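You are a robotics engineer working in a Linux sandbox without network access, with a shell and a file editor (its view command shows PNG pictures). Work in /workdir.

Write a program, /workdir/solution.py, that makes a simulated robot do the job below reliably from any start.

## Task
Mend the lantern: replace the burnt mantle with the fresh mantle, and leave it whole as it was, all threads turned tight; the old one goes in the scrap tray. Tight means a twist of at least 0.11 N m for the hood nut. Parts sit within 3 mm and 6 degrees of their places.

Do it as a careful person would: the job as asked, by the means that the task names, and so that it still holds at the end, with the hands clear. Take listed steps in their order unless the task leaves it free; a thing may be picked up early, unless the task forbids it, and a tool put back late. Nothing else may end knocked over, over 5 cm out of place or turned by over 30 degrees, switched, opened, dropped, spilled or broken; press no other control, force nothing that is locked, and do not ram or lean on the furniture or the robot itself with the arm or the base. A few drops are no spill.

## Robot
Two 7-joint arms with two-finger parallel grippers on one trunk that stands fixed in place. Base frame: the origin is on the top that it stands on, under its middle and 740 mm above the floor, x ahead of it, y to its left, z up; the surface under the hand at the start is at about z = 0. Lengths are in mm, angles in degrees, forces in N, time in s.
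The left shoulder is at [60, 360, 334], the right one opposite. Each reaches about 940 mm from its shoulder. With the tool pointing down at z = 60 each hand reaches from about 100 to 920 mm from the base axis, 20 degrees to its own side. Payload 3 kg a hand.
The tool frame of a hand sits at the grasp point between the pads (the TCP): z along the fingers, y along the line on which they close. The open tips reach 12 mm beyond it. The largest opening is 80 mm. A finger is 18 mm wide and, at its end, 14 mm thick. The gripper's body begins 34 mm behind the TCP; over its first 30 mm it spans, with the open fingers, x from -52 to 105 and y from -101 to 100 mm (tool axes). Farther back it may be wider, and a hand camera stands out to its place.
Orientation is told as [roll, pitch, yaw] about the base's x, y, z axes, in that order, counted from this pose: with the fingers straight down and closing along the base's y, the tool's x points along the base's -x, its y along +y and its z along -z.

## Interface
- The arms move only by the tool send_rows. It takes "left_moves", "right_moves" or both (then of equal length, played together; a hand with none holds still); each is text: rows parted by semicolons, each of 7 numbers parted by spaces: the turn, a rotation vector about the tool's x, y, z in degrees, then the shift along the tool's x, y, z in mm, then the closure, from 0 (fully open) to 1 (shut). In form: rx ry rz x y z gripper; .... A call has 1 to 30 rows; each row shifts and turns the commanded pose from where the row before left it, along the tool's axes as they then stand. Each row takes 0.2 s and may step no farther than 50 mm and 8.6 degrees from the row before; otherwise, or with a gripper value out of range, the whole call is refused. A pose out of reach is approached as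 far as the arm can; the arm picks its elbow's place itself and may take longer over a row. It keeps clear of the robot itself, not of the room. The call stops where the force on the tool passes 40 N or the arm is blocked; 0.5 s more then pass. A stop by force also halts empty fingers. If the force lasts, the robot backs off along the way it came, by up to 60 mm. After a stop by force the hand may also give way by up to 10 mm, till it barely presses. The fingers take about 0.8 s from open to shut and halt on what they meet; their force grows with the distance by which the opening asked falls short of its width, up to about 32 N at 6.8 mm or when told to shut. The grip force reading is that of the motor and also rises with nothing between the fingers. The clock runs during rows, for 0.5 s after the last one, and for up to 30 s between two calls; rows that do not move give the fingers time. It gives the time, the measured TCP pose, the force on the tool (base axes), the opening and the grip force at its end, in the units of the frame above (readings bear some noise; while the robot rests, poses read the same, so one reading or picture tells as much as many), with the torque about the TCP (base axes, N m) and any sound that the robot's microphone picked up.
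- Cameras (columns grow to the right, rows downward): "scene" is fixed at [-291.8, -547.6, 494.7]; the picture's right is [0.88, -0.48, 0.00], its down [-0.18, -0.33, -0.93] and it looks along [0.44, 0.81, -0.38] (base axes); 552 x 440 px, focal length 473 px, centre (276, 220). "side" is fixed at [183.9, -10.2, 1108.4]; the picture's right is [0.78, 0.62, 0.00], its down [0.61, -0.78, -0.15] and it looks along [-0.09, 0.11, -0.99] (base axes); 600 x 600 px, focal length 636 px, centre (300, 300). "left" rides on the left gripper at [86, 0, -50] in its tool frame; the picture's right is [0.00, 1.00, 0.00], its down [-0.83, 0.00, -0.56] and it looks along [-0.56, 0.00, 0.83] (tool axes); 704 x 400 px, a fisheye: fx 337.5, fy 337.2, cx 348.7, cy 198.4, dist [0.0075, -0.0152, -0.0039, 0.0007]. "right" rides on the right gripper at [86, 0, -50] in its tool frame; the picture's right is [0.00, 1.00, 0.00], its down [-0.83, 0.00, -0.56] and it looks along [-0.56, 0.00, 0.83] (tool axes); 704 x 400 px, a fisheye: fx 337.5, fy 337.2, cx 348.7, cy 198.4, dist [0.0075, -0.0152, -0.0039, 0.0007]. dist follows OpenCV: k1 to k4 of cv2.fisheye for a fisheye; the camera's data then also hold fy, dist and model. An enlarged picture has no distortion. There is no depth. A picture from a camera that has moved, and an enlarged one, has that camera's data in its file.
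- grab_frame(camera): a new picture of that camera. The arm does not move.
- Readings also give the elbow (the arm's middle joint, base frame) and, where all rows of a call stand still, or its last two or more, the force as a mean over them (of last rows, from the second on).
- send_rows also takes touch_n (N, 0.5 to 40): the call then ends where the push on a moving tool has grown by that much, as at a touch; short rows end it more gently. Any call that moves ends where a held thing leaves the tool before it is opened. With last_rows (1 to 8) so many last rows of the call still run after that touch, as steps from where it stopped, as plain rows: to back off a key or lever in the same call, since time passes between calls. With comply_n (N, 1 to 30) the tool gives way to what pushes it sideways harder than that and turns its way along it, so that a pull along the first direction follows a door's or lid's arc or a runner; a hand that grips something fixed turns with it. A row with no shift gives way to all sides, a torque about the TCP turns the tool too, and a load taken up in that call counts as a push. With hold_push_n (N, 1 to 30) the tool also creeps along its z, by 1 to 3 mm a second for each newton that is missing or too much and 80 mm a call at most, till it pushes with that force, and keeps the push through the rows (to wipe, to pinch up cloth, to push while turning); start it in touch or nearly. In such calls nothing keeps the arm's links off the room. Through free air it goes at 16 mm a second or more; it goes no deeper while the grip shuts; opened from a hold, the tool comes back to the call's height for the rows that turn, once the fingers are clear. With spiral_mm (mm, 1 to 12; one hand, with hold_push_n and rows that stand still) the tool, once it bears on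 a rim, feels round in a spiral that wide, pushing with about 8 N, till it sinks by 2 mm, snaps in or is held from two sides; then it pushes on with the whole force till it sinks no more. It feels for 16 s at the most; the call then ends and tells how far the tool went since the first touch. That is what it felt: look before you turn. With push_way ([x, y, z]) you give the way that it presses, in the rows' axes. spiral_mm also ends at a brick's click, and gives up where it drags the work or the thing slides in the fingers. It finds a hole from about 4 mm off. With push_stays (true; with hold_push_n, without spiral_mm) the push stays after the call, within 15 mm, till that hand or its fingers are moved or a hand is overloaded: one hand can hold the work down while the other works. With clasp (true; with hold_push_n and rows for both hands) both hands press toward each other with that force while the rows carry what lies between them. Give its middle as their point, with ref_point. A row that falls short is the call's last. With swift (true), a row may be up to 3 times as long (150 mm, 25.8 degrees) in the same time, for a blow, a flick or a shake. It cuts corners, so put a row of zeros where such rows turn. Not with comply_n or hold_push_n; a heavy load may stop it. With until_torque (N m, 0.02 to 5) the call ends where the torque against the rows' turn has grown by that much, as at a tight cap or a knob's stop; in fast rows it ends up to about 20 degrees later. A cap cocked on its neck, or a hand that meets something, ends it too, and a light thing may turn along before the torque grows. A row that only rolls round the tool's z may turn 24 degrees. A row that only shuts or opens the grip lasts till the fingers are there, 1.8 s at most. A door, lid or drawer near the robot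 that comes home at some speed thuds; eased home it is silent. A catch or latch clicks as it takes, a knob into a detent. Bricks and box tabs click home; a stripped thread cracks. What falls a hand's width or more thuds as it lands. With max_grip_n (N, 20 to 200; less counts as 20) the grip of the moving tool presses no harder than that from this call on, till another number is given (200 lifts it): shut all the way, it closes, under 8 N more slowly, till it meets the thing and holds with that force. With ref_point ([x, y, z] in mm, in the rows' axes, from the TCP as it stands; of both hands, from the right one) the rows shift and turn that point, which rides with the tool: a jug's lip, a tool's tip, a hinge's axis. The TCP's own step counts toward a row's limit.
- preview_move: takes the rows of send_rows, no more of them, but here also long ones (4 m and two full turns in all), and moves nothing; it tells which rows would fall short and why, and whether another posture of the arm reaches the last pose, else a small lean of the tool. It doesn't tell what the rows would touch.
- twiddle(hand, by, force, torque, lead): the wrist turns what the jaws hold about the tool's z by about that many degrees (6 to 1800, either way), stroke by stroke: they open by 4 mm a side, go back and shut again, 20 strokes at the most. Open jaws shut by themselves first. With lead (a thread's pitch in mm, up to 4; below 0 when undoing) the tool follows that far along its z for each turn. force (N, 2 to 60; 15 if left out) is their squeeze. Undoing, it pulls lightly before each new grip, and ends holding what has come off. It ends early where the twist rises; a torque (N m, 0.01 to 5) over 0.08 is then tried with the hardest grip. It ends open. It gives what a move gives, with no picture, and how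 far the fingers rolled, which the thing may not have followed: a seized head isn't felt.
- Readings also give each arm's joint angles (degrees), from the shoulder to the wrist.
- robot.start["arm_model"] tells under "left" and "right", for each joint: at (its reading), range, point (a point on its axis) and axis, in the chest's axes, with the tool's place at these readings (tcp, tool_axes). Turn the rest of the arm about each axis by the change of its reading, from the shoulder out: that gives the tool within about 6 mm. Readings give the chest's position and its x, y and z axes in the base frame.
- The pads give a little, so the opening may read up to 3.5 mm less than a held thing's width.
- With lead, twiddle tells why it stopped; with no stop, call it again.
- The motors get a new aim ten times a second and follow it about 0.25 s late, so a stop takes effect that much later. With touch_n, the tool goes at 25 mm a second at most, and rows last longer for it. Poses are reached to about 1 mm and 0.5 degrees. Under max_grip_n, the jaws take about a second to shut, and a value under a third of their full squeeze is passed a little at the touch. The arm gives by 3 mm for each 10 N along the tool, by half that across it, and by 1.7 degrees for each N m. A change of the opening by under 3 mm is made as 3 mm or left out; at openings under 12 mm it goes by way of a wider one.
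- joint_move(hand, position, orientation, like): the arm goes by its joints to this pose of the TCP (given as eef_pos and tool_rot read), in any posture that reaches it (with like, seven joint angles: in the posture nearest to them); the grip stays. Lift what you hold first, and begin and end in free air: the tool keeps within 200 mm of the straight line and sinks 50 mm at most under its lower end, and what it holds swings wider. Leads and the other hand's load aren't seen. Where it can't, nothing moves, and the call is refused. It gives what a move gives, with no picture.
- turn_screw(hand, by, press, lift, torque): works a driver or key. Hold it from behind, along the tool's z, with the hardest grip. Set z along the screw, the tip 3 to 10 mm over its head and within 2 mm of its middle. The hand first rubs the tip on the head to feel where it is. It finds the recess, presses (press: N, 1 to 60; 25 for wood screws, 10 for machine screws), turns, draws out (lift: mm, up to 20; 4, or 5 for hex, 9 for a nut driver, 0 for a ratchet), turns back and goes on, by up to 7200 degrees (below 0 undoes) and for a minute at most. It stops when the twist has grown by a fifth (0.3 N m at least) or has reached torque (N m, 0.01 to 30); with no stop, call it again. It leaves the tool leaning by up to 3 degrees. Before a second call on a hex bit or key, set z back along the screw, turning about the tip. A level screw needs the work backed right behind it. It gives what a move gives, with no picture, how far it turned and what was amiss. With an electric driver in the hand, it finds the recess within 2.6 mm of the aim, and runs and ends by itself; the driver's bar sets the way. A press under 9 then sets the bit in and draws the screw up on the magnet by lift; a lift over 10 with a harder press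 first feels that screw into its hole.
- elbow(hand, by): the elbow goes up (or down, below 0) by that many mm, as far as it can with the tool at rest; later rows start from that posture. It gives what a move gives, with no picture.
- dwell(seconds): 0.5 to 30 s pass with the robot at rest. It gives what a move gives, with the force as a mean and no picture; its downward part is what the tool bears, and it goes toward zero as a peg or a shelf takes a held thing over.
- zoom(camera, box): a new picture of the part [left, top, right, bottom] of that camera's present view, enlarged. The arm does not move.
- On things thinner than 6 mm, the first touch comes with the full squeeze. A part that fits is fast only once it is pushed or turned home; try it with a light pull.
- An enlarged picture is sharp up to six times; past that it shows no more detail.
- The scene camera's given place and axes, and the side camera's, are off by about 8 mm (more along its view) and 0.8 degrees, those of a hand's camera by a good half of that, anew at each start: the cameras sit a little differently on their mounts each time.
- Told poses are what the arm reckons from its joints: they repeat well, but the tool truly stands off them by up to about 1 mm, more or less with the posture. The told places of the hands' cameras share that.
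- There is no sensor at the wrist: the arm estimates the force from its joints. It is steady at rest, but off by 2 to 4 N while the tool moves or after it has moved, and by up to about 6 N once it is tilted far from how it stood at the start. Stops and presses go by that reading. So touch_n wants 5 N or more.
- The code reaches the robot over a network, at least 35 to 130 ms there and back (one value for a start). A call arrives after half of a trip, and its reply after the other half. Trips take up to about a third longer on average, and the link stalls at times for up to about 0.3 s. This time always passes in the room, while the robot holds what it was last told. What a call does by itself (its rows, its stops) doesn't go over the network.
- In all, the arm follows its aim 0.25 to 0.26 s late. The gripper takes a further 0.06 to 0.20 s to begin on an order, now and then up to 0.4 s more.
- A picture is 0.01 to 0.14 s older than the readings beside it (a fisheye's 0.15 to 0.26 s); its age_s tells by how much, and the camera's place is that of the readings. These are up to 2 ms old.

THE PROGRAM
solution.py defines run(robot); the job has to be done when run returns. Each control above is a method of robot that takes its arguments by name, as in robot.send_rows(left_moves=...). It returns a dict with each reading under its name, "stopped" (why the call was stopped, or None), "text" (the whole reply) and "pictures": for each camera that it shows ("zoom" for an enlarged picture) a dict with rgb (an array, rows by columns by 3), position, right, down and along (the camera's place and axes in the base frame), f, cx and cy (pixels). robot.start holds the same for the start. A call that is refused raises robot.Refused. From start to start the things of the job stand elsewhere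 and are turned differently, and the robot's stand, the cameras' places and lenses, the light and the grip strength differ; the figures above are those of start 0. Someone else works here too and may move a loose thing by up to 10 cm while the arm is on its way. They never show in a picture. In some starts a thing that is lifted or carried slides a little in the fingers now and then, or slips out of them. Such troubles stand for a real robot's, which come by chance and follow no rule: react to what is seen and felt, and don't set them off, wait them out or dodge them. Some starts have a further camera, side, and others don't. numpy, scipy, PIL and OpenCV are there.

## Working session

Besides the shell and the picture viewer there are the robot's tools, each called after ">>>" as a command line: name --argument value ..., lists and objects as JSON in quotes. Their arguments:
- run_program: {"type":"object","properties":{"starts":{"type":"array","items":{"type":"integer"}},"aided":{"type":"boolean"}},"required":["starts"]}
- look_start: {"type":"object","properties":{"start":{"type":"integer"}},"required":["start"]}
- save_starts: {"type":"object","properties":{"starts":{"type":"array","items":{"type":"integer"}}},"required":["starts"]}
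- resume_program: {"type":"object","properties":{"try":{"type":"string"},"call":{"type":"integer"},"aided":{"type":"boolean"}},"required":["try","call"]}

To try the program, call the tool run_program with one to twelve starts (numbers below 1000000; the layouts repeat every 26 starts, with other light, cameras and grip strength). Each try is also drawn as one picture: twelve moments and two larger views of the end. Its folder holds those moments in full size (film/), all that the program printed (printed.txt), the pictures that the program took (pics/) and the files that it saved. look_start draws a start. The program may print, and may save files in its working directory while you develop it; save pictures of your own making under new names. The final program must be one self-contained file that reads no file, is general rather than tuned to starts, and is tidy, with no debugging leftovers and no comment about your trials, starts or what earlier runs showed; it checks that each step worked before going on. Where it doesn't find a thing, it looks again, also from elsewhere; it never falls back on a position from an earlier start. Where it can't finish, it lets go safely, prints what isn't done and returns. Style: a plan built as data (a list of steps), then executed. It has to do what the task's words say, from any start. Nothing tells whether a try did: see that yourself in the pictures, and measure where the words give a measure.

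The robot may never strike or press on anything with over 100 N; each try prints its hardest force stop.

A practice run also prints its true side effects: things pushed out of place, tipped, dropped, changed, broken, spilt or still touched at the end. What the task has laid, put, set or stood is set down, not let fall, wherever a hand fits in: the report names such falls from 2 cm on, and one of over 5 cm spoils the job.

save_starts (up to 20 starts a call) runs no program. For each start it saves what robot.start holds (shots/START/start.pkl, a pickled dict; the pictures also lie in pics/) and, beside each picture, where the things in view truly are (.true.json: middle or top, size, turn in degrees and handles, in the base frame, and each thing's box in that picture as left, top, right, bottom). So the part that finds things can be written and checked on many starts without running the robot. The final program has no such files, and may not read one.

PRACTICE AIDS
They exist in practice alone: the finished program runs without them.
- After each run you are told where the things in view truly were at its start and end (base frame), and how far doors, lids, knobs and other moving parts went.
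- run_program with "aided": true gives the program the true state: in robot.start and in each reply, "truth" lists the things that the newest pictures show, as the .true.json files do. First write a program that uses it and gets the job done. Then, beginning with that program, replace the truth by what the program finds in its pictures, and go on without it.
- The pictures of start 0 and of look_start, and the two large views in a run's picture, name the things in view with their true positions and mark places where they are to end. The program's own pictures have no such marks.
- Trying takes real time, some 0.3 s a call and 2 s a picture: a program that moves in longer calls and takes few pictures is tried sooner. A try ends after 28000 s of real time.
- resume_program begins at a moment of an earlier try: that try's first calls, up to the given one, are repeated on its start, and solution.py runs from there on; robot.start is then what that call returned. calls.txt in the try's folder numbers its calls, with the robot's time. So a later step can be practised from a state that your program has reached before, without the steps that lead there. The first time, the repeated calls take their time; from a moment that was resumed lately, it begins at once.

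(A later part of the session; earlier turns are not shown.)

View /workdir/v/chk051.png

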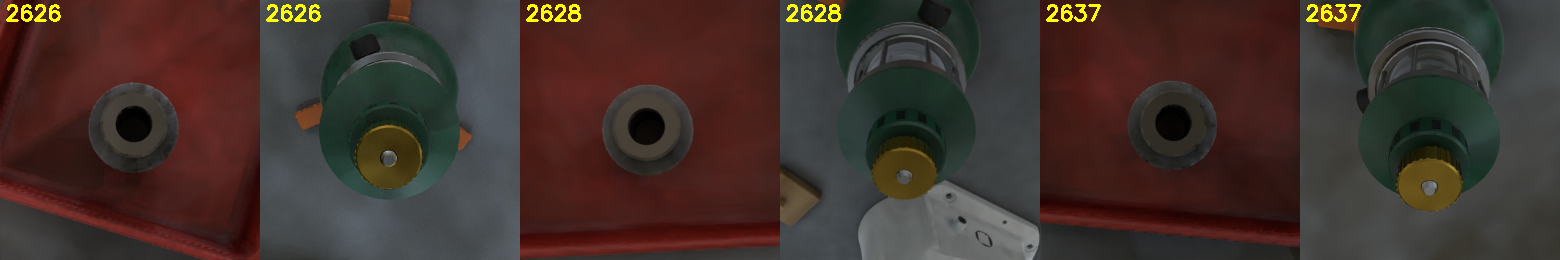

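```bash
cd /workdir && cat src/a_base.py src/b_arm.py src/c_see.py
```

```text
"""Mend the lantern: swap the burnt mantle for the fresh one and rebuild the lantern.

PLAN, at the end of the file, lists the steps. Everything is found with the hand cameras, by
matching the outlines of the known shapes. Arm and grasp are chosen by simulating the moves
against what was seen. Lengths are in mm and angles in degrees, in the base frame.
"""
from contextlib import contextmanager, suppress
from dataclasses import dataclass, replace
from functools import cached_property
from itertools import cycle, product

import cv2
import numpy as np
from scipy import ndimage, optimize
from scipy.sparse.csgraph import dijkstra
from scipy.spatial.transform import Rotation


class Setback(Exception):
    """A step did not work out; it may be tried again after a new look."""


class NoWay(Setback):
    """No safe move was found."""


# ---------------------------------------------------------------------------- geometry

UP = np.array([0.0, 0.0, 1.0])
FINGERS_DOWN = np.diag([-1.0, 1.0, -1.0])


def norm(v):
    return np.linalg.norm(v, axis=-1)


def unit(v):
    return v / np.maximum(norm(v), 1e-9)[..., None]


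def turn(vector):
    """Rotation matrices of rotation vectors."""
    return Rotation.from_rotvec(vector, degrees=True).as_matrix()


def turn_vector(matrix):
    return Rotation.from_matrix(matrix).as_rotvec(degrees=True)


def apply(matrix, vector):
    return np.einsum("...ij,...j->...i", matrix, vector)


def inverse(matrix):
    return np.swapaxes(matrix, -1, -2)


def compass(heading):
    """Level unit vectors that point along these headings."""
    angle = np.radians(heading)
    return np.stack([np.cos(angle), np.sin(angle), 0 * angle], -1)


def heading_of(vector):
    return np.degrees(np.arctan2(vector[..., 1], vector[..., 0]))


def tool_frame(heading, tilt):
    """Tool axes with the camera's side facing `heading` and the fingers leaning that way by `tilt`."""
    about_z = turn(np.multiply.outer(np.asarray(heading) - 180.0, UP))
    return about_z @ turn(np.multiply.outer(tilt, [0.0, 1.0, 0.0])) @ FINGERS_DOWN


def facing(frame):
    """The heading of tool axes."""
    return heading_of(frame[..., 1]) + 90


def grid(*axes):
    """All combinations of the values, one to a row."""
    return np.array(list(product(*axes)), float).reshape(-1, len(axes))


@dataclass
class Pose:
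    """A place with axes (the columns of `frame`), or many of them in arrays."""
    place: np.ndarray
    frame: np.ndarray

    def __matmul__(self, inner):
        return Pose(self.place + apply(self.frame, inner.place), self.frame @ inner.frame)

    def __getitem__(self, index):
        return Pose(self.place[index], self.frame[index])

    def undone(self):
        return Pose(-apply(inverse(self.frame), self.place), inverse(self.frame))

    def shifted(self, by):
        return Pose(self.place + by, self.frame)

    def local(self, points):
        return (points - self.place) @ self.frame

    def carry(self, points):
        """Where points, given in these axes, are in the base frame."""
        return self.place[..., None, :] + points @ inverse(self.frame)

    def towards(self, other, share):
        spin = turn(turn_vector(other.frame @ inverse(self.frame)) * share)
        return Pose(self.place + (other.place - self.place) * share, spin @ self.frame)

    @property
    def axis(self):
        return self.frame[..., 2]


def upright(place, heading=0.0):
    return Pose(np.array(place, float), turn(heading * UP))


def in_a_row(poses):
    return Pose(np.array([pose.place for pose in poses]), np.array([pose.frame for pose in poses]))


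def spread(places, attitudes):
    """Each of the attitudes at each of the places."""
    place, attitude = grid(range(len(places)), range(len(attitudes.place))).astype(int).T
    return attitudes[attitude].shifted(places[place])


def turned_round(attitude, step, whole=360):
    """An attitude at headings all round."""
    return in_a_row([upright((0, 0, 0), heading) @ attitude for heading in range(0, whole, step)])


def angle_between(one, other):
    return norm(turn_vector(other.frame @ inverse(one.frame)))


def steps_between(start, end, stride, swing):
    """Poses from `start` on to `end`, no farther apart than `stride` and `swing`."""
    needed = np.maximum(norm(end.place - start.place) / stride, angle_between(start, end) / swing)
    count = int(np.ceil(np.max(needed, initial=1)))
    return [start.towards(end, (step + 1) / count) for step in range(count)]


AS_IT_IS = upright((0, 0, 0))


# ---------------------------------------------------------------------------- the arms

MIDDLE = np.array([280.0, 0, 0])    # both hands have room here; the arms stand tall and face it to look
OUTWARD = -np.eye(7)[0]             # the change of posture that turns an arm away from the other
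HAND_BOXES = np.array([((-19, 19), (-101, 101), (-60, -34)),    # x, y and z spans in the tool frame
                       ((-31, 31), (-100, 100), (-140, -58)),
                       ((-54, -31), (-30, 30), (-75, -39)),
                       ((28, 80), (-22, 22), (-95, -66)),
                       ((72, 110), (-22, 22), (-78, -44))])
FINGER_BOXES = [((-9, 9), (0, 14), (-6, 12)), ((-10, 10), (0, 24), (-34, -16))]


def box_points(boxes, spacing):
    """Points on the faces of boxes."""
    found = []
    for spans in boxes:
        points = grid(*[np.linspace(a, b, int(np.ceil((b - a) / spacing)) + 1) for a, b in spans])
        found.append(points[np.isclose(points[:, :, None], spans).any((1, 2))])
    return np.concatenate(found)


BODY_POINTS = box_points(HAND_BOXES, 21)
IN_PALM = (np.abs(BODY_POINTS) < [20, 45, 57]).all(1)
HAND_POINTS = BODY_POINTS[~IN_PALM]
FINGER_POINTS = np.r_[box_points(FINGER_BOXES, 10), grid((-9, 9), [14], (-3, 0, 6, 9))]    # denser on the tip's outer edges


def jaw_points(openings):
    """Points on the fingers and on the palm between them: what has to come close to things."""
    one = FINGER_POINTS + np.multiply.outer(openings, [[0, 0.5, 0]])
    return np.concatenate([one, one * [1, -1, 1], np.tile(BODY_POINTS[IN_PALM], (len(one), 1, 1))], 1)


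class Arm:
    """Kinematics of one arm for many postures at once, with its links as balls."""

    def __init__(self, start, name):
        model, chest = start["arm_model"][name], np.array(start["chest position"])
        self.name = name
        self.zero = np.array(model["at"], float)
        self.low, self.high = np.array(model["range"], float).T
        self.points = np.array(model["point"]) + chest
        self.axes = unit(np.array(model["axis"], float))
        self.tcp = np.array(model["tcp"]) + chest
        self.frame = Rotation.from_matrix(np.array(model["tool_axes"]).T).as_matrix()
        self.base = self.points[0] * [1, 1, 0]
        self.tall = np.array([heading_of(MIDDLE - self.base) * self.axes[0, 2], -12, 0, 48, 0, 150, 0])
        self.rest = self.tall
        self.trail = [self.zero]      # the postures that it has lately been in
        self.shunned = []             # postures from which a route has failed
        _, shoulder, upper, elbow, wrist, _, flange = self.points
        a = self.axes
        forearm, inward = unit(a[4] * np.dot(a[4], wrist - elbow)), a[5] * a[0, 2]
        balls = [(1, shoulder + s * a[1], 62) for s in (-70, 0, 70)]
        balls += [(1, shoulder + s * a[1] - 70 * UP, 56) for s in (-28, 28)]
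        balls += [(2, shoulder + s * (upper - shoulder), 62) for s in (0.35, 0.6, 0.85)]
        balls += [(3, elbow + s * a[3], 60) for s in (-50, 50)]
        balls += [(4, wrist - s * forearm, 60) for s in (330, 270, 210)]
        balls += [(4, wrist - s * forearm + 70 * inward, 42) for s in (160, 110, 60)]
        balls += [(4, wrist + s * inward, 54) for s in (0, 70)]
        balls += [(5, flange - s * self.frame[:, 2], 52) for s in (50, 95, 135)]
        self.ball_link, self.ball_centre, self.ball_size = (np.array(column) for column in zip(*balls))
        self.far_out = np.arange(len(balls)) > 6    # the balls that are well away from the shoulder

    def links(self, postures):
        """How each link is turned and shifted from where the model has it."""
        spin, shift = np.eye(3), np.zeros(3)
        spins, shifts = [], []
        for point, axis, angle in zip(self.points, self.axes, (postures - self.zero).T):
            step = turn(np.outer(angle, axis))
            shift = shift + apply(spin, point - step @ point)
            spin = spin @ step
            spins.append(spin)
            shifts.append(shift)
        return np.stack(spins, 1), np.stack(shifts, 1)

    def tool(self, postures):
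        spins, shifts = self.links(postures)
        return Pose(spins[:, 6] @ self.tcp + shifts[:, 6], spins[:, 6] @ self.frame)

    def balls(self, postures):
        spins, shifts = self.links(postures)
        return apply(spins[:, self.ball_link], self.ball_centre) + shifts[:, self.ball_link]

    def follow(self, postures, tools, rounds=5):
        """Least joint motion to the tool poses; gives the postures and which of them got there."""
        for _ in range(rounds):
            spins, shifts = self.links(postures)
            tcp = spins[:, 6] @ self.tcp + shifts[:, 6]
            miss = np.c_[(tools.place - tcp) / 300,
                         np.radians(turn_vector(tools.frame @ inverse(spins[:, 6] @ self.frame)))]
            axes = apply(spins, self.axes)
            arms = tcp[:, None] - apply(spins, self.points) - shifts
            jacobian = np.concatenate([np.cross(axes, arms) / 300, axes], 2)
            step = apply(jacobian, np.linalg.solve(inverse(jacobian) @ jacobian + 1e-3 * np.eye(6), miss[..., None])[..., 0])
            step /= np.maximum(1, np.abs(step).max(1) / 0.4)[:, None]
            postures = np.clip(postures + np.degrees(step), self.low, self.high)
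        return postures, norm(miss) < 0.004

    def trace(self, postures, legs, stride):
        """Follows straight lines through the tool poses in turn."""
        for end in legs:
            for tools in steps_between(self.tool(postures), end, stride, 10 + stride / 5):
                postures, there = self.follow(postures, tools, 4)
        return postures, there

    def reach(self, tools, random):
        """Postures for the tool poses, from many first guesses; gives them and the pose that each belongs to."""
        index = np.resize(np.arange(len(tools.place)), min(60 * len(tools.place), 1200))
        postures = random.normal([0, -10, 0, 125, 0, 60, -45], [0, 30, 50, 0, 60, 0, 80], (len(index), 7))
        postures[:, 0] = heading_of(tools.place[index] - self.base) * self.axes[0, 2] - postures[:, 2]
        postures, there = self.follow(np.clip(postures, self.low, self.high), tools[index], 24)
        return postures[there], index[there]

    def slack(self, postures):
        """Degrees left to the nearest joint limit; a stretched elbow counts as a limit."""
        to_limit = np.minimum(postures - self.low, self.high - postures).min(1)
        return np.minimum(to_limit, postures[:, 3] - 38)

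    def own_gap(self, postures):
        """The least room between the arm's shoulder end and its forearm or hand."""
        balls, inner, outer = self.balls(postures), self.ball_link < 3, self.ball_link > 3
        apart = norm(balls[:, inner, None] - balls[:, None, outer][:, :, 2:]) - self.ball_size[outer][2:]
        local = self.tool(postures).undone().carry(balls[:, inner])[:, :, None]
        to_hand = norm(local - np.clip(local, HAND_BOXES[..., 0], HAND_BOXES[..., 1]))
        return (np.minimum(apart.min(2), to_hand.min(2)) - self.ball_size[inner]).min(1)


# ---------------------------------------------------------------------------- shapes and pictures

class Lathe:
    """A solid of revolution about z, given by closed (radius, height) sections.

    `circles` are its sharp edges; `bulges` are circles that only show where the sight grazes them."""

    def __init__(self, sections, circles, bulges=(), clear=False):
        self.sections = [np.array(section, float) for section in sections]
        self.circles, self.bulges = np.array(circles, float), np.reshape(bulges, (-1, 2))
        self.radius, self.height = np.concatenate(self.sections + [self.circles]).max(0)
        self.solid = np.zeros((int(self.height * 4) + 3, int(self.radius * 4) + 3), np.uint8)
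        for section in () if clear else self.sections:
            cv2.fillPoly(self.solid, [np.round(section * 4 + [0, 1]).astype(np.int32)], 1)
        self.solid = cv2.erode(self.solid, np.ones((3, 3)))

    def topped(self, other, height):
        lift = [0, height]
        return Lathe(self.sections + [section + lift for section in other.sections if other.solid.any()],
                     np.r_[self.circles, other.circles + lift], np.r_[self.bulges, other.bulges + lift])

    def hides(self, points, ways):
        """Which rays from these points run into the solid."""
        rays = points[:, None] + unit(ways)[:, None] * np.arange(1, 1.2 * self.height + self.radius, 1.5)[:, None]
        return ndimage.map_coordinates(self.solid, [rays[..., 2] * 4 + 1, norm(rays[..., :2]) * 4], order=0).any(1)

    def outline(self, eye):
        """Points and directions of the edges that are seen from `eye`."""
        points, directions = [], []
        for index, (radius, height) in enumerate(np.r_[self.circles, self.bulges]):
            angles = np.linspace(0, 360, int(16 + 1.5 * radius), endpoint=False)
            ring = radius * compass(angles) + height * UP
            shown = slice(None) if index < len(self.circles) else ~self.hides(ring, ring - eye)
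            points.append(ring[shown])
            directions.append(compass(angles + 90)[shown])
        for section in self.sections:
            for a, b in zip(section, np.roll(section, -1, 0)):
                (outward, upward), count = unit(b - a), int(norm(b - a) / 3)
                across = upward * np.hypot(*eye[:2])
                grazing = upward * a[0] + outward * (eye[2] - a[1])
                if count and min(a[0], b[0]) > 0 and abs(grazing) < abs(across):
                    for side in (-1, 1):
                        radial = compass(heading_of(eye) + side * np.degrees(np.arccos(grazing / across)))
                        along = a + np.outer((np.arange(count) + 0.5) / count, b - a)
                        points.append(along @ [radial, UP])
                        directions.append(np.tile(outward * radial + upward * UP, (count, 1)))
        points, directions = np.concatenate(points), np.concatenate(directions)
        seen = ~self.hides(points, eye - points)
        return points[seen], directions[seen]


class Panel:
    """A thing that is known by one rectangle on it, given by two opposite corners."""

    def __init__(self, first, last):
        self.corners = np.array([first, (first[0], last[1], first[2]), last, (last[0], first[1], last[2])], float)
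        self.radius, self.height = norm(self.corners[:, :2]).max(), last[2]

    def outline(self, eye):
        sides = np.roll(self.corners, -1, 0) - self.corners
        points = self.corners[:, None] + np.linspace(0.05, 0.95, 20)[:, None] * sides[:, None]
        return points.reshape(-1, 3), np.repeat(unit(sides), 20, 0)


def told_pose(picture):
    axes = np.array([picture["right"], picture["down"], picture["along"]], float).T
    return Pose(np.array(picture["position"], float), Rotation.from_matrix(axes).as_matrix())


class View:
    """A picture, with the pose of its camera."""

    def __init__(self, picture, camera):
        self.picture, self.camera = picture, camera
        self.rgb = np.asarray(picture["rgb"], np.float32)
        self.size = np.array(self.rgb.shape[1::-1])
        self.edge_maps = {}

    def project(self, points):
        picture, local = self.picture, self.camera.local(points)
        off_axis = np.maximum(norm(local[..., :2]), 1e-9)
        if picture.get("model") == "fisheye":
            angle = np.arctan2(off_axis, local[..., 2])
            reach = angle * np.polyval([*picture["dist"][::-1], 1], np.minimum(angle, 1.4) ** 2)
        else:
            reach = off_axis / np.maximum(local[..., 2], 1)
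        focal = np.array([picture["f"], picture.get("fy", picture["f"])])
        return local[..., :2] * (reach / off_axis)[..., None] * focal + [picture["cx"], picture["cy"]]

    def pixels_per_mm(self, point):
        return norm(np.diff(self.project(point + np.outer([0, 1], self.camera.frame[:, 0])), axis=0))[0]

    def shows(self, pixels):
        return ((pixels > 1) & (pixels < self.size - 2)).all(-1)

    def edges(self, blur):
        """Edge strength, evened out for contrast, along twice the gradient's angle."""
        blur = round(max(blur, 1.0), 1)
        if blur not in self.edge_maps:
            smooth = cv2.GaussianBlur(self.rgb, (0, 0), blur)
            dx, dy = (cv2.Sobel(smooth, cv2.CV_32F, *order) * (blur / 8) for order in ((1, 0), (0, 1)))
            xx, yy, xy = (dx * dx).sum(2), (dy * dy).sum(2), (dx * dy).sum(2)
            energy = xx + yy
            level = 0.5 * energy + 1.5 * cv2.GaussianBlur(energy, (0, 0), 2 * blur) + 2 * np.median(energy) + 0.5
            self.edge_maps[blur] = np.dstack([(xx - yy) / level, 2 * xy / level])
        return self.edge_maps[blur]

    def agreement(self, outline, poses, blur):
        """How well the picture's edges bear out an outline at each pose, from about 0 to 1.

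        A lying thing has to show at both ends, since a rim that is seen edge on fits any straight edge."""
        points, directions = outline
        pixels = self.project(poses.carry(points))
        along = unit(self.project(poses.carry(points + 0.1 * directions)) - pixels)
        edges = sample(self.edges(blur * self.pixels_per_mm(poses.place.mean(0))), pixels)
        fit = edges[..., 0] * (along[..., 1] ** 2 - along[..., 0] ** 2) - edges[..., 1] * 2 * along.prod(-1)
        shown = self.shows(pixels)

        def mean(among):
            return (fit * shown * among).sum(1) / np.maximum((shown * among).sum(1), 0.7 * among.sum())

        upper = points[:, 2] > (points[:, 2].min() + points[:, 2].max()) / 2
        if abs(poses.axis[..., 2].mean()) < 0.55:
            return 2 / sum(1 / np.maximum(mean(end), 0.005) for end in (upper, ~upper))
        return mean(np.full(len(points), True))

    @cached_property
    def table(self):
        """Which pixels show the bare table: big smooth regions above the fingers, as grey as the one at its middle."""
        light = np.log(cv2.GaussianBlur(self.rgb, (0, 0), 1.5) + 8)
        tint = light - light.mean(2, keepdims=True)
        slope = np.hypot(*(cv2.Sobel(light, cv2.CV_32F, *order) / 8 for order in ((1, 0), (0, 1)))).max(2)
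        plain = (slope < 0.016) & (norm(tint) < 0.2)
        plain[int(0.68 * len(plain)):] = False
        labels, count = ndimage.label(ndimage.binary_opening(plain, np.ones((5, 5))))
        shades, areas = np.array(ndimage.median(light.mean(2), labels, range(count + 1))), np.bincount(labels.ravel())
        middle = self.project(MIDDLE + grid(range(-200, 101, 10), range(-200, 201, 10), [0]))
        columns, rows = middle[self.shows(middle)].astype(int).T
        main = 1 + np.argmax((areas + 1000 * np.bincount(labels[rows, columns], minlength=count + 1))[1:])
        alike = (np.abs(shades - shades[main] + 0.28) < 0.4) & (areas > 500)
        return ndimage.binary_dilation(alike[labels] & (labels > 0), iterations=3)

    def shows_bare(self, points):
        pixels = self.project(points)
        return self.shows(pixels) & (sample(self.table.astype(np.float32), pixels) > 0.5)

    @cached_property
    def colours(self):
        """Redness, blueness and brightness of each pixel against the table's grey, as logarithms."""
        light = np.log(cv2.GaussianBlur(self.rgb, (0, 0), 1.0) + 8)
        red, green, blue = np.moveaxis(light - np.median(light[self.table], 0), 2, 0)
        return np.dstack([red - green, blue - green, (red + green + blue) / 3])

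    def coloured(self, spans):
        """Which pixels have a colour within these spans."""
        low, high = np.array(spans).T
        return ((self.colours > low) & (self.colours < high)).all(2).astype(np.float32)


def sample(image, pixels):
    """The image's values at an array of pixels of any shape."""
    flat = pixels.reshape(-1, 2).astype(np.float32)
    rows = np.resize(flat, (len(flat) // 1000 + 1, 1000, 2))
    values = cv2.remap(image, rows, None, cv2.INTER_LINEAR).reshape(-1, *image.shape[2:])
    return values[:len(flat)].reshape(pixels.shape[:-1] + image.shape[2:])


def slide(view, shape, pose, reach, step):
    """The best of the level shifts of a pose, with its score."""
    span = np.arange(-(reach // step), reach // step + 1) * step
    shifts = grid(span, span, [0])
    scores = view.agreement(shape.outline(pose.local(view.camera.place)), pose.shifted(shifts), 0.6 * step)
    return pose.shifted(shifts[np.argmax(scores)]), scores.max()


def refine(view, shape, pose, freedom, axes=np.eye(3), blurs=(1.0, 0.5, 0.25)):
    """The pose nearby that fits best, with its score.

    `freedom` tells how far it may well be off: along the three `axes`, then about them."""
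    random, start = np.random.default_rng(0), pose
    middle = Pose(start.place + start.axis * shape.height / 2, axes)

    def nudged(steps):
        return middle @ Pose(steps[..., :3], turn(steps[..., 3:])) @ middle.undone() @ start

    mean, spread = np.zeros(6), 0.5 * np.eye(6)
    for blur in blurs:
        outline = shape.outline(pose.local(view.camera.place))
        for _ in range(7):
            trials = random.multivariate_normal(mean, spread, 100)
            scores = view.agreement(outline, nudged(trials * freedom), blur) - 0.003 * (trials ** 2).sum(1)
            best = trials[np.argsort(-scores)[:14]]
            spread = 0.35 * spread + 0.65 * (best - mean).T @ (best - mean) / len(best)
            mean = best.mean(0)
        pose, spread = nudged(mean * freedom), 2.5 * spread
    return pose, view.agreement(outline, nudged(mean[None] * freedom), blurs[-1])[0]
```

```bash
cd /workdir && cat src/d_things.py src/e_world.py
```

```text
# ---------------------------------------------------------------------------- the things

@dataclass(frozen=True)
class Grip:
    """A way to hold a part: how far above its foot, its width there, and the hand's leans against its axis."""
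    height: float
    width: float
    tilts: tuple = (0,)
    cost: float = 0.0
    headings: tuple = tuple(range(0, 360, 10))
    roll: float = 0.0
    at: tuple = (0, 4)        # the tool's x and z at which the part is held


@dataclass(eq=False)
class Thing:
    name: str
    shape: object
    colour: tuple             # spans of its redness, blueness and brightness against the table
    leans: dict               # the leans of its axis at which it can rest, with the score that its outline then usually gets
    seat: float = 0.0         # height of a part's foot on the lantern
    thread: float = 0.0       # how far above its seat a part begins to screw on
    grips: tuple = ()         # those that keep the hand clear of the lantern's rod
    table_grips: tuple = ()   # further ones, for moving it about on the table
    tipping: tuple = ()       # to turn it over in stages: the lean it rests at, the lean and height to let go at, and grips

    @property
    def two_ended(self):
        return max(self.leans) == 90

    @property
    def rims(self):
        """Points round its foot and round its top."""
        rim = self.shape.radius * compass(np.arange(0, 360, 30))
        return np.r_[rim, rim + self.shape.height * UP]

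    @property
    def reversed(self):
        return Pose(self.shape.height * UP, turn([180, 0, 0]))

    def middle(self, pose):
        return pose.place + pose.axis * self.shape.height / 2

    def leaning(self, lean):
        """Its pose when it touches the table at the origin with its axis leaning by so much."""
        sine, cosine = np.sin(np.radians(lean)), np.cos(np.radians(lean))
        lowest = (np.concatenate(self.shape.sections) @ [-sine, cosine]).min()
        return Pose(np.array([sine * self.shape.height / 2, 0, -lowest]), turn([0, -lean, 0]))

    def rest_like(self, pose):
        """The lean at which it can rest that is nearest to that of the pose."""
        lean = min(lean_of(pose), 180 - lean_of(pose)) if self.two_ended else lean_of(pose)
        return min(self.leans, key=lambda rest: abs(rest - lean))

    def merit(self, pose, score):
        """A score as a share of the usual one."""
        return score / self.leans[self.rest_like(pose)]

    @property
    def attitudes(self):
        """The ways it may rest on a level surface."""
        if self is LEAFLET:
            return turned_round(AS_IT_IS, 5)
        if self in (TRAY, BLOCK):
            return turned_round(AS_IT_IS, 6, 180)
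        return in_a_row([AS_IT_IS] + [attitude for lean in self.leans if lean for attitude in turned_round(
            self.leaning(lean), 15 if lean < 180 else 360, 180 if self.two_ended else 360)])


def lean_of(pose):
    return np.degrees(np.arccos(np.clip(pose.axis[..., 2], -1, 1)))


ANY_TILT = (*range(-35, 64, 7), 75, 90, 105, 120)
BELLY = [(11.4, 8), (12.5, 13), (12.9, 19), (12.5, 25), (11.4, 30)]
MANTLE_SHAPE = Lathe([[(4.75, 0), (8.4, 0), (8.4, 5.5), *BELLY, (8.4, 32.5), (8.4, 38), (4.75, 38)]],
                     [(4.75, 0), (7.95, 0), (7.95, 38), (4.75, 38)], BELLY)
MANTLE_GRIPS = (Grip(21, 24, ANY_TILT), Grip(27, 24, ANY_TILT, 0.4), Grip(33, 24, ANY_TILT, 0.9, tuple(range(0, 360, 5))),
                Grip(33, 24, (-35, -31, -28), 1.1, tuple(range(0, 360, 5)), at=(-5, 4)),
                Grip(33, 24, (52, 56, 60), 1.1, tuple(range(0, 360, 5)), at=(5, 4)),
                Grip(19, 38, (90,), 0.6, roll=90), *(Grip(19, 38, (90,), 1.2, roll=90, at=(x, 14)) for x in (-9, 9)))
NUT = Thing("hood nut",
            Lathe([[(3.2, 0), (8, 0), (8, 4), (12.4, 4), (12.4, 13.2), (11.7, 14), (3.2, 14)]],
                  [(3.35, 0), (8, 0), (12.5, 4.3), (12.5, 13.2), (11.7, 14), (3.35, 14)]),
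            ((0.0, 0.7), (-2.0, -0.35), (-1.3, 0.8)), {0: 0.6, 180: 0.6, 90: 0.55}, seat=209, thread=6,
            grips=(Grip(12.5, 24.5), Grip(10, 24.5, (55, 70), 2)),
            table_grips=(Grip(12.5, 24.5, (-20, 15, 30), 0.2), Grip(9, 24.5, (45, 55, 70, 90, 105), 0.2),
                         Grip(2.5, 24.5, (165, 180, 195), 0.2)),
            tipping=((180, 107, 8, Grip(5, 24.5, (-138, -135), 0, (0,), at=(-5, 7)), Grip(5, 24.5, (156,), 0, (180,), at=(5, 7))),
                     (90, 20, 6, Grip(10, 24.5, (-48, -44), 0, (0,), at=(-3, 7)), Grip(10, 24.5, (64,), 0, (180,), at=(-4, 7)))))
HOOD = Thing("hood",
             Lathe([[(3.5, 0), (32, 0), (32, 2.5), (17, 10), (17, 21.3), (16.3, 22), (3.5, 22)]],
                   [(3.5, 0), (32, 0), (32, 2.5), (17, 10), (16.3, 22), (3.5, 22)]),
             ((-1.0, -0.1), (-0.5, 0.1), (-1.6, 0.2)), {0: 0.48, 180: 0.6, 129: 0.55}, seat=187,
             grips=(Grip(18.5, 33.5),),
             table_grips=(Grip(19.5, 33.5, (-20, 15, 30), 0.2), Grip(1, 63.5, (150, 165, 180, 200), 0.2)),
             tipping=((180, 68, 19, Grip(1.2, 63.5, (148, 150), 0, (180,), at=(-5, 7))),
                      (129, 50, 0, Grip(1.2, 63.5, (100, 106), 0, (180,), at=(-5, 7)))))
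GUARD = Thing("guard",
              Lathe([[(26.5, foot), (30, foot), (30, foot + 8.3), (29.3, foot + 9), (26.5, foot + 9)] for foot in (0, 49)],
                    [(26.5, 0), (30, 0), (29.3, 9), (26.5, 9), (30, 49), (30, 57), (29.3, 58), (26.5, 58)]),
              ((-0.15, 0.3), (-0.4, 0.2), (-1.6, 1.0)), {0: 0.55, 90: 0.34}, seat=129,
              grips=(Grip(51, 59.5, (40,)),), table_grips=(Grip(51, 59.5, ANY_TILT, 0.2),))
GLOBE = Thing("globe",
              Lathe([[(20.5, 0), (24, 0), (24, 55), (20.5, 55)]],
                    [(20.5, 0), (24, 0), (20.5, 55), (23.3, 55), (24, 54.3)], clear=True),
              ((-0.07, 0.07), (-0.08, 0.1), (-0.35, 0.35)), {0: 0.42, 90: 0.27}, seat=129,
              grips=(Grip(46, 47.5, (42,)),), table_grips=(Grip(46, 47.5, ANY_TILT, 0.2),))
BURNT = Thing("burnt mantle", MANTLE_SHAPE, ((-0.4, 0.5), (-0.6, 0.3), (-3, -0.45)), {0: 0.45, 90: 0.42}, seat=140,
              grips=(Grip(22, 24, (40,)),), table_grips=MANTLE_GRIPS)
FRESH = Thing("fresh mantle", MANTLE_SHAPE, ((0.0, 0.25), (-0.4, -0.04), (-0.35, 1.2)), {0: 0.54, 90: 0.46}, seat=140,
              grips=(Grip(21, 24, (40, 48, 66)),), table_grips=MANTLE_GRIPS)
LANTERN = Thing("lantern",
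                Lathe([[(0, 8), (55, 8), (55, 65), (45, 85), (15, 100), (12, 124), (34.5, 124), (34.5, 134), (30.5, 134),
                        (30.5, 129), (19.7, 129), (19.7, 136), (8, 136), (8, 140), (4, 140), (4, 184), (3, 184), (3, 224),
                        (2, 225), (0, 225)]],
                      [(34.5, 134), (30.5, 134), (19.7, 136), (8, 140), (4, 184), (2, 225)]),
                None, {0: 0.36}, grips=(Grip(221.5, 24.5),), table_grips=(Grip(221.5, 24.5, (-20, 20, 40), 0.5),))
TRAY = Thing("scrap tray", Panel((-55, -45, 30), (55, 45, 30)), ((0.4, 1.6), (-0.5, 0.3), (-1.6, 0.3)), {0: 0.53})
BLOCK = Thing("mantle block", Panel((-30, -30, 12), (30, 30, 12)), ((0.1, 0.45), (-0.7, -0.15), (-0.7, 0.7)), {0: 0.5})
LEAFLET = Thing("leaflet", Panel((0, -210, 0), (150, 210, 265)), ((-0.06, 0.12), (-0.25, 0.03), (0.15, 1.0)), {0: 0.7})
PARTS = [BURNT, GLOBE, GUARD, HOOD, NUT]
SMALL_THINGS = [FRESH, *PARTS]
TRAY_FLOOR = 4.0
ABOVE_ROD = 240.0             # a part's foot passes over the lantern at this height


# ---------------------------------------------------------------------------- what is where

CELL = 5
MAP_AXES = np.arange(-250, 751, CELL), np.arange(-750, 751, CELL)
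MAP_CELLS = np.stack(np.meshgrid(*MAP_AXES, [0.0], indexing="ij"), -1)[:, :, 0]
TWIGS = 160.0                 # twigs stand out from the hedge by up to this much
ROOMY = 60.0                  # gaps are not measured beyond this
LANTERN_ROOM = 95.0           # its feet need this much room round its middle


def on_map(layer, points):
    cells = np.round((points[..., :2] - MAP_CELLS[0, 0, :2]) / CELL).astype(int)
    return layer[tuple(np.moveaxis(np.clip(cells, 0, np.array(layer.shape) - 1), -1, 0))]


def distances(cells):
    """How far each cell of the map is from the nearest of these."""
    return ndimage.distance_transform_edt(~cells) * CELL


def gap_from(aside, above):
    return np.hypot(np.maximum(aside, 0), np.maximum(above, 0)) + np.minimum(np.maximum(aside, above), 0)


@dataclass
class Solid:
    """A post that stands on `pose`, drawn out by `half` along x and y and grown all round by `skin`."""
    pose: Pose
    radius: float = 0.0
    height: float = 0.0
    half: tuple = (0, 0)
    skin: float = 0.0

    def gaps(self, points):
        local = self.pose.local(points)
        aside = norm(np.maximum(np.abs(local[..., :2]) - self.half, 0)) - self.radius
        return gap_from(aside, np.abs(local[..., 2] - self.height / 2) - self.height / 2) - self.skin


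class Uncharted:
    """Large patches not seen to be bare table; something as tall as the leaflet may stand there."""

    def __init__(self, patches):
        self.aside = distances(patches)

    def gaps(self, points):
        return gap_from(on_map(self.aside, points), points[..., 2] - 275)


def least_gap(solids, points, sizes=0.0):
    """For each set of points, or balls of these sizes, the least room to the table and the solids."""
    middle = points.mean(1)
    extent = (norm(points - middle[:, None]) + sizes).max(1)
    least = np.minimum(ROOMY, (points[..., 2] - sizes).min(1))
    for solid in solids:
        near = solid.gaps(middle) - extent < least
        if near.any():
            least[near] = np.minimum(least[near], (solid.gaps(points[near]) - sizes).min(1))
    return least


def solids_of(thing, pose):
    if thing is LANTERN:
        return [Solid(pose, radius, height) for radius, height in ((99, 10), (56, 75), (50, 124), (35, 134), (4, 225))]
    if thing is TRAY:
        walls = [((x * 52, 0, 0), (0, 42)) for x in (-1, 1)] + [((0, y * 42, 0), (52, 0)) for y in (-1, 1)]
        return [Solid(pose @ upright(place), 3, 30, half) for place, half in walls]
    if thing is BLOCK:
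        return [Solid(pose, 1, 12, (29, 29)), Solid(pose, 5, 27)]
    if thing is LEAFLET:
        return [Solid(pose @ Pose(np.array([74.0, 0, -42]), turn([0, 29.5, 0])), 0, 305, (85, 210), skin=6)]
    if thing is HOOD:
        return [Solid(pose, 32, 6), Solid(pose, 17, 22)]
    return [Solid(pose, thing.shape.radius, thing.shape.height)]


class World:
    """What has been seen: the poses of loose things, the parts on the lantern, and the bare table."""

    def __init__(self, arms):
        self.random = np.random.default_rng(0)
        self.poses = {}
        self.stack = {part: part.seat for part in PARTS}
        self.lost = set()         # things that are not, or may not be, where `poses` has them
        self.refuted = []         # (thing, place) where a close look showed no such thing
        self.bare = np.zeros(MAP_CELLS.shape[:2], bool)
        self.uncharted = Uncharted(~self.bare)
        self.hedge = []
        self.pole = [Solid(AS_IT_IS, 54, 100), Solid(upright((-18, 0, 0)), 5, 128, (90, 27)),
                     Solid(Pose(100 * UP, turn([0, -7.5, 0])), 24, 850)]
        self.bases = [Solid(upright(arm.base + [-67, 0, 0]), 25, 20, (63, 68)) for arm in arms]
        self.bases += [Solid(upright(arm.base + [-back, 0, 0]), radius, height, (back, 0)) for arm in arms
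                       for back, radius, height in ((42, 73, 45), (42, 68, 90), (25, 63, 140), (0, 58, 334))]
        self.columns = [Solid(upright(arm.base + 62 * UP), 0, 272, skin=70) for arm in arms]    # as the robot guards them

    @contextmanager
    def supposing(self, poses=(), stack=None):
        """For a while, some things are taken to be elsewhere, or other parts to be on the lantern."""
        real = self.poses, self.stack
        self.poses = self.poses | dict(poses)
        self.stack = {part: height for part, height in self.stack.items() if part not in poses} if stack is None else stack
        try:
            yield
        finally:
            self.poses, self.stack = real

    def pose_of(self, thing):
        return self.poses[LANTERN].shifted(self.stack[thing] * UP) if thing in self.stack else self.poses[thing]

    def seat(self, part):
        return self.poses[LANTERN].shifted((part.seat + part.thread) * UP)

    def shape_of(self, thing):
        shape = thing.shape
        for part, height in self.stack.items() if thing is LANTERN else ():
            shape = shape.topped(part.shape, height)
        return shape

    def solids(self, without=()):
        known = list(self.poses) + list(self.stack if LANTERN in self.poses else ())
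        return self.pole + self.bases + self.hedge + [solid for thing in known if thing not in without
                                                      for solid in solids_of(thing, self.pose_of(thing))]

    def footprint_gaps(self, points, without=()):
        return np.min([solid.gaps(points + 5 * UP) for solid in self.solids(without)], 0)

    def in_sight(self, places, eye, thing):
        """At which of the places a thing would not be hidden from `eye` by the others."""
        feet = places + 20 * UP
        rays = feet[:, None] + (eye - feet)[:, None] * np.linspace(0, 0.6, 10)[:, None]
        solids = self.solids([thing, BLOCK, *(self.stack if thing is LANTERN else ())])
        return least_gap(solids + [self.uncharted] * (thing in SMALL_THINGS), rays) > 0

    def inside(self, thing, points):
        """Which points lie over the tray or the block."""
        if thing not in self.poses:
            return np.zeros(points.shape[:-1], bool)
        return (np.abs(self.poses[thing].local(points)) < thing.shape.corners[2])[..., :2].all(-1)

    def supported(self, places):
        """These places, at the height of what would carry a part there."""
        heights = TRAY_FLOOR * self.inside(TRAY, places) + BLOCK.shape.height * self.inside(BLOCK, places)
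        return places * [1, 1, 0] + np.multiply.outer(heights, UP)

    def is_propped(self, part, pose):
        """Whether a part's middle is higher than it would be at rest on the level."""
        level = part.leaning(part.rest_like(pose)).shifted(self.supported(pose.place))
        return part.middle(pose)[2] > part.middle(level)[2] + 3.5

    def chart(self, bare):
        self.bare = bare
        unexplained = ~bare & (self.footprint_gaps(MAP_CELLS) > 25)
        cores = distances(~unexplained) > 80
        self.uncharted = Uncharted(unexplained & (distances(cores) < 110))

    def place_hedge(self, views):
        """Finds the table's edge beyond which the pictures show dark foliage rather than lawn."""
        cells = grid(range(-1100, 1101, 10), range(-1100, 1101, 10), [0]).reshape(221, 221, 3)
        bare, foliage = np.zeros((2, 221, 221))
        for view in views:
            pixels = view.project(cells)
            redness, blueness, brightness = np.moveaxis(sample(cv2.blur(view.colours, (5, 5)), pixels), 2, 0)
            green = view.shows(pixels) & (blueness < -0.25) & (redness < 0.05)
            foliage += green * np.clip(-4 * (brightness + 0.65), -1, 1)
            bare += view.shows_bare(cells) - 1.0 * green
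        patches = ndimage.binary_opening(bare > 0, iterations=2)
        groups, _ = ndimage.label(ndimage.binary_dilation(patches, iterations=6))
        table = cells[patches & (groups == np.argmax(np.bincount(groups[patches])))]
        headings = cv2.minAreaRect(table[:, :2].astype(np.float32))[2] + np.arange(0, 360, 90)
        edges = [(heading, (table @ compass(heading)).max()) for heading in headings]
        support, heading, edge = max((foliage[cells @ compass(heading) > edge].sum(), heading, edge) for heading, edge in edges)
        middle = (edge - TWIGS + 1000) * compass(heading)
        self.hedge = [Solid(upright(middle, heading), 0, 3000, (1000, 3000))] if support > 300 else []

    def lantern_room(self, places):
        return np.minimum(self.footprint_gaps(places, [LANTERN, *self.stack]), self.uncharted.gaps(places))

    def lantern_can_go(self, start, end, wanted=LANTERN_ROOM + 8):
        """Whether its feet keep clear of all things on the way, or move straight away from those that are close."""
        track = np.linspace(start, end, 12)
        room = self.lantern_room(track)
        return (room > np.minimum(wanted, room[0] - 1 + 0.85 * norm(track - start))).all()

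    def free_spots(self, part):
        """Places on the table in front of the robot with room for a part, and the room to spare at each."""
        spots = MAP_CELLS[MAP_AXES[0] >= 50][::6, ::6].reshape(-1, 3)
        spare = self.footprint_gaps(spots) - part.shape.radius
        seen = np.minimum(self.uncharted.gaps(spots) - 50, on_map(distances(~self.bare), spots))
        free = (spare > 18) & (seen > part.shape.radius + 20)
        return spots[free], spare[free]
```

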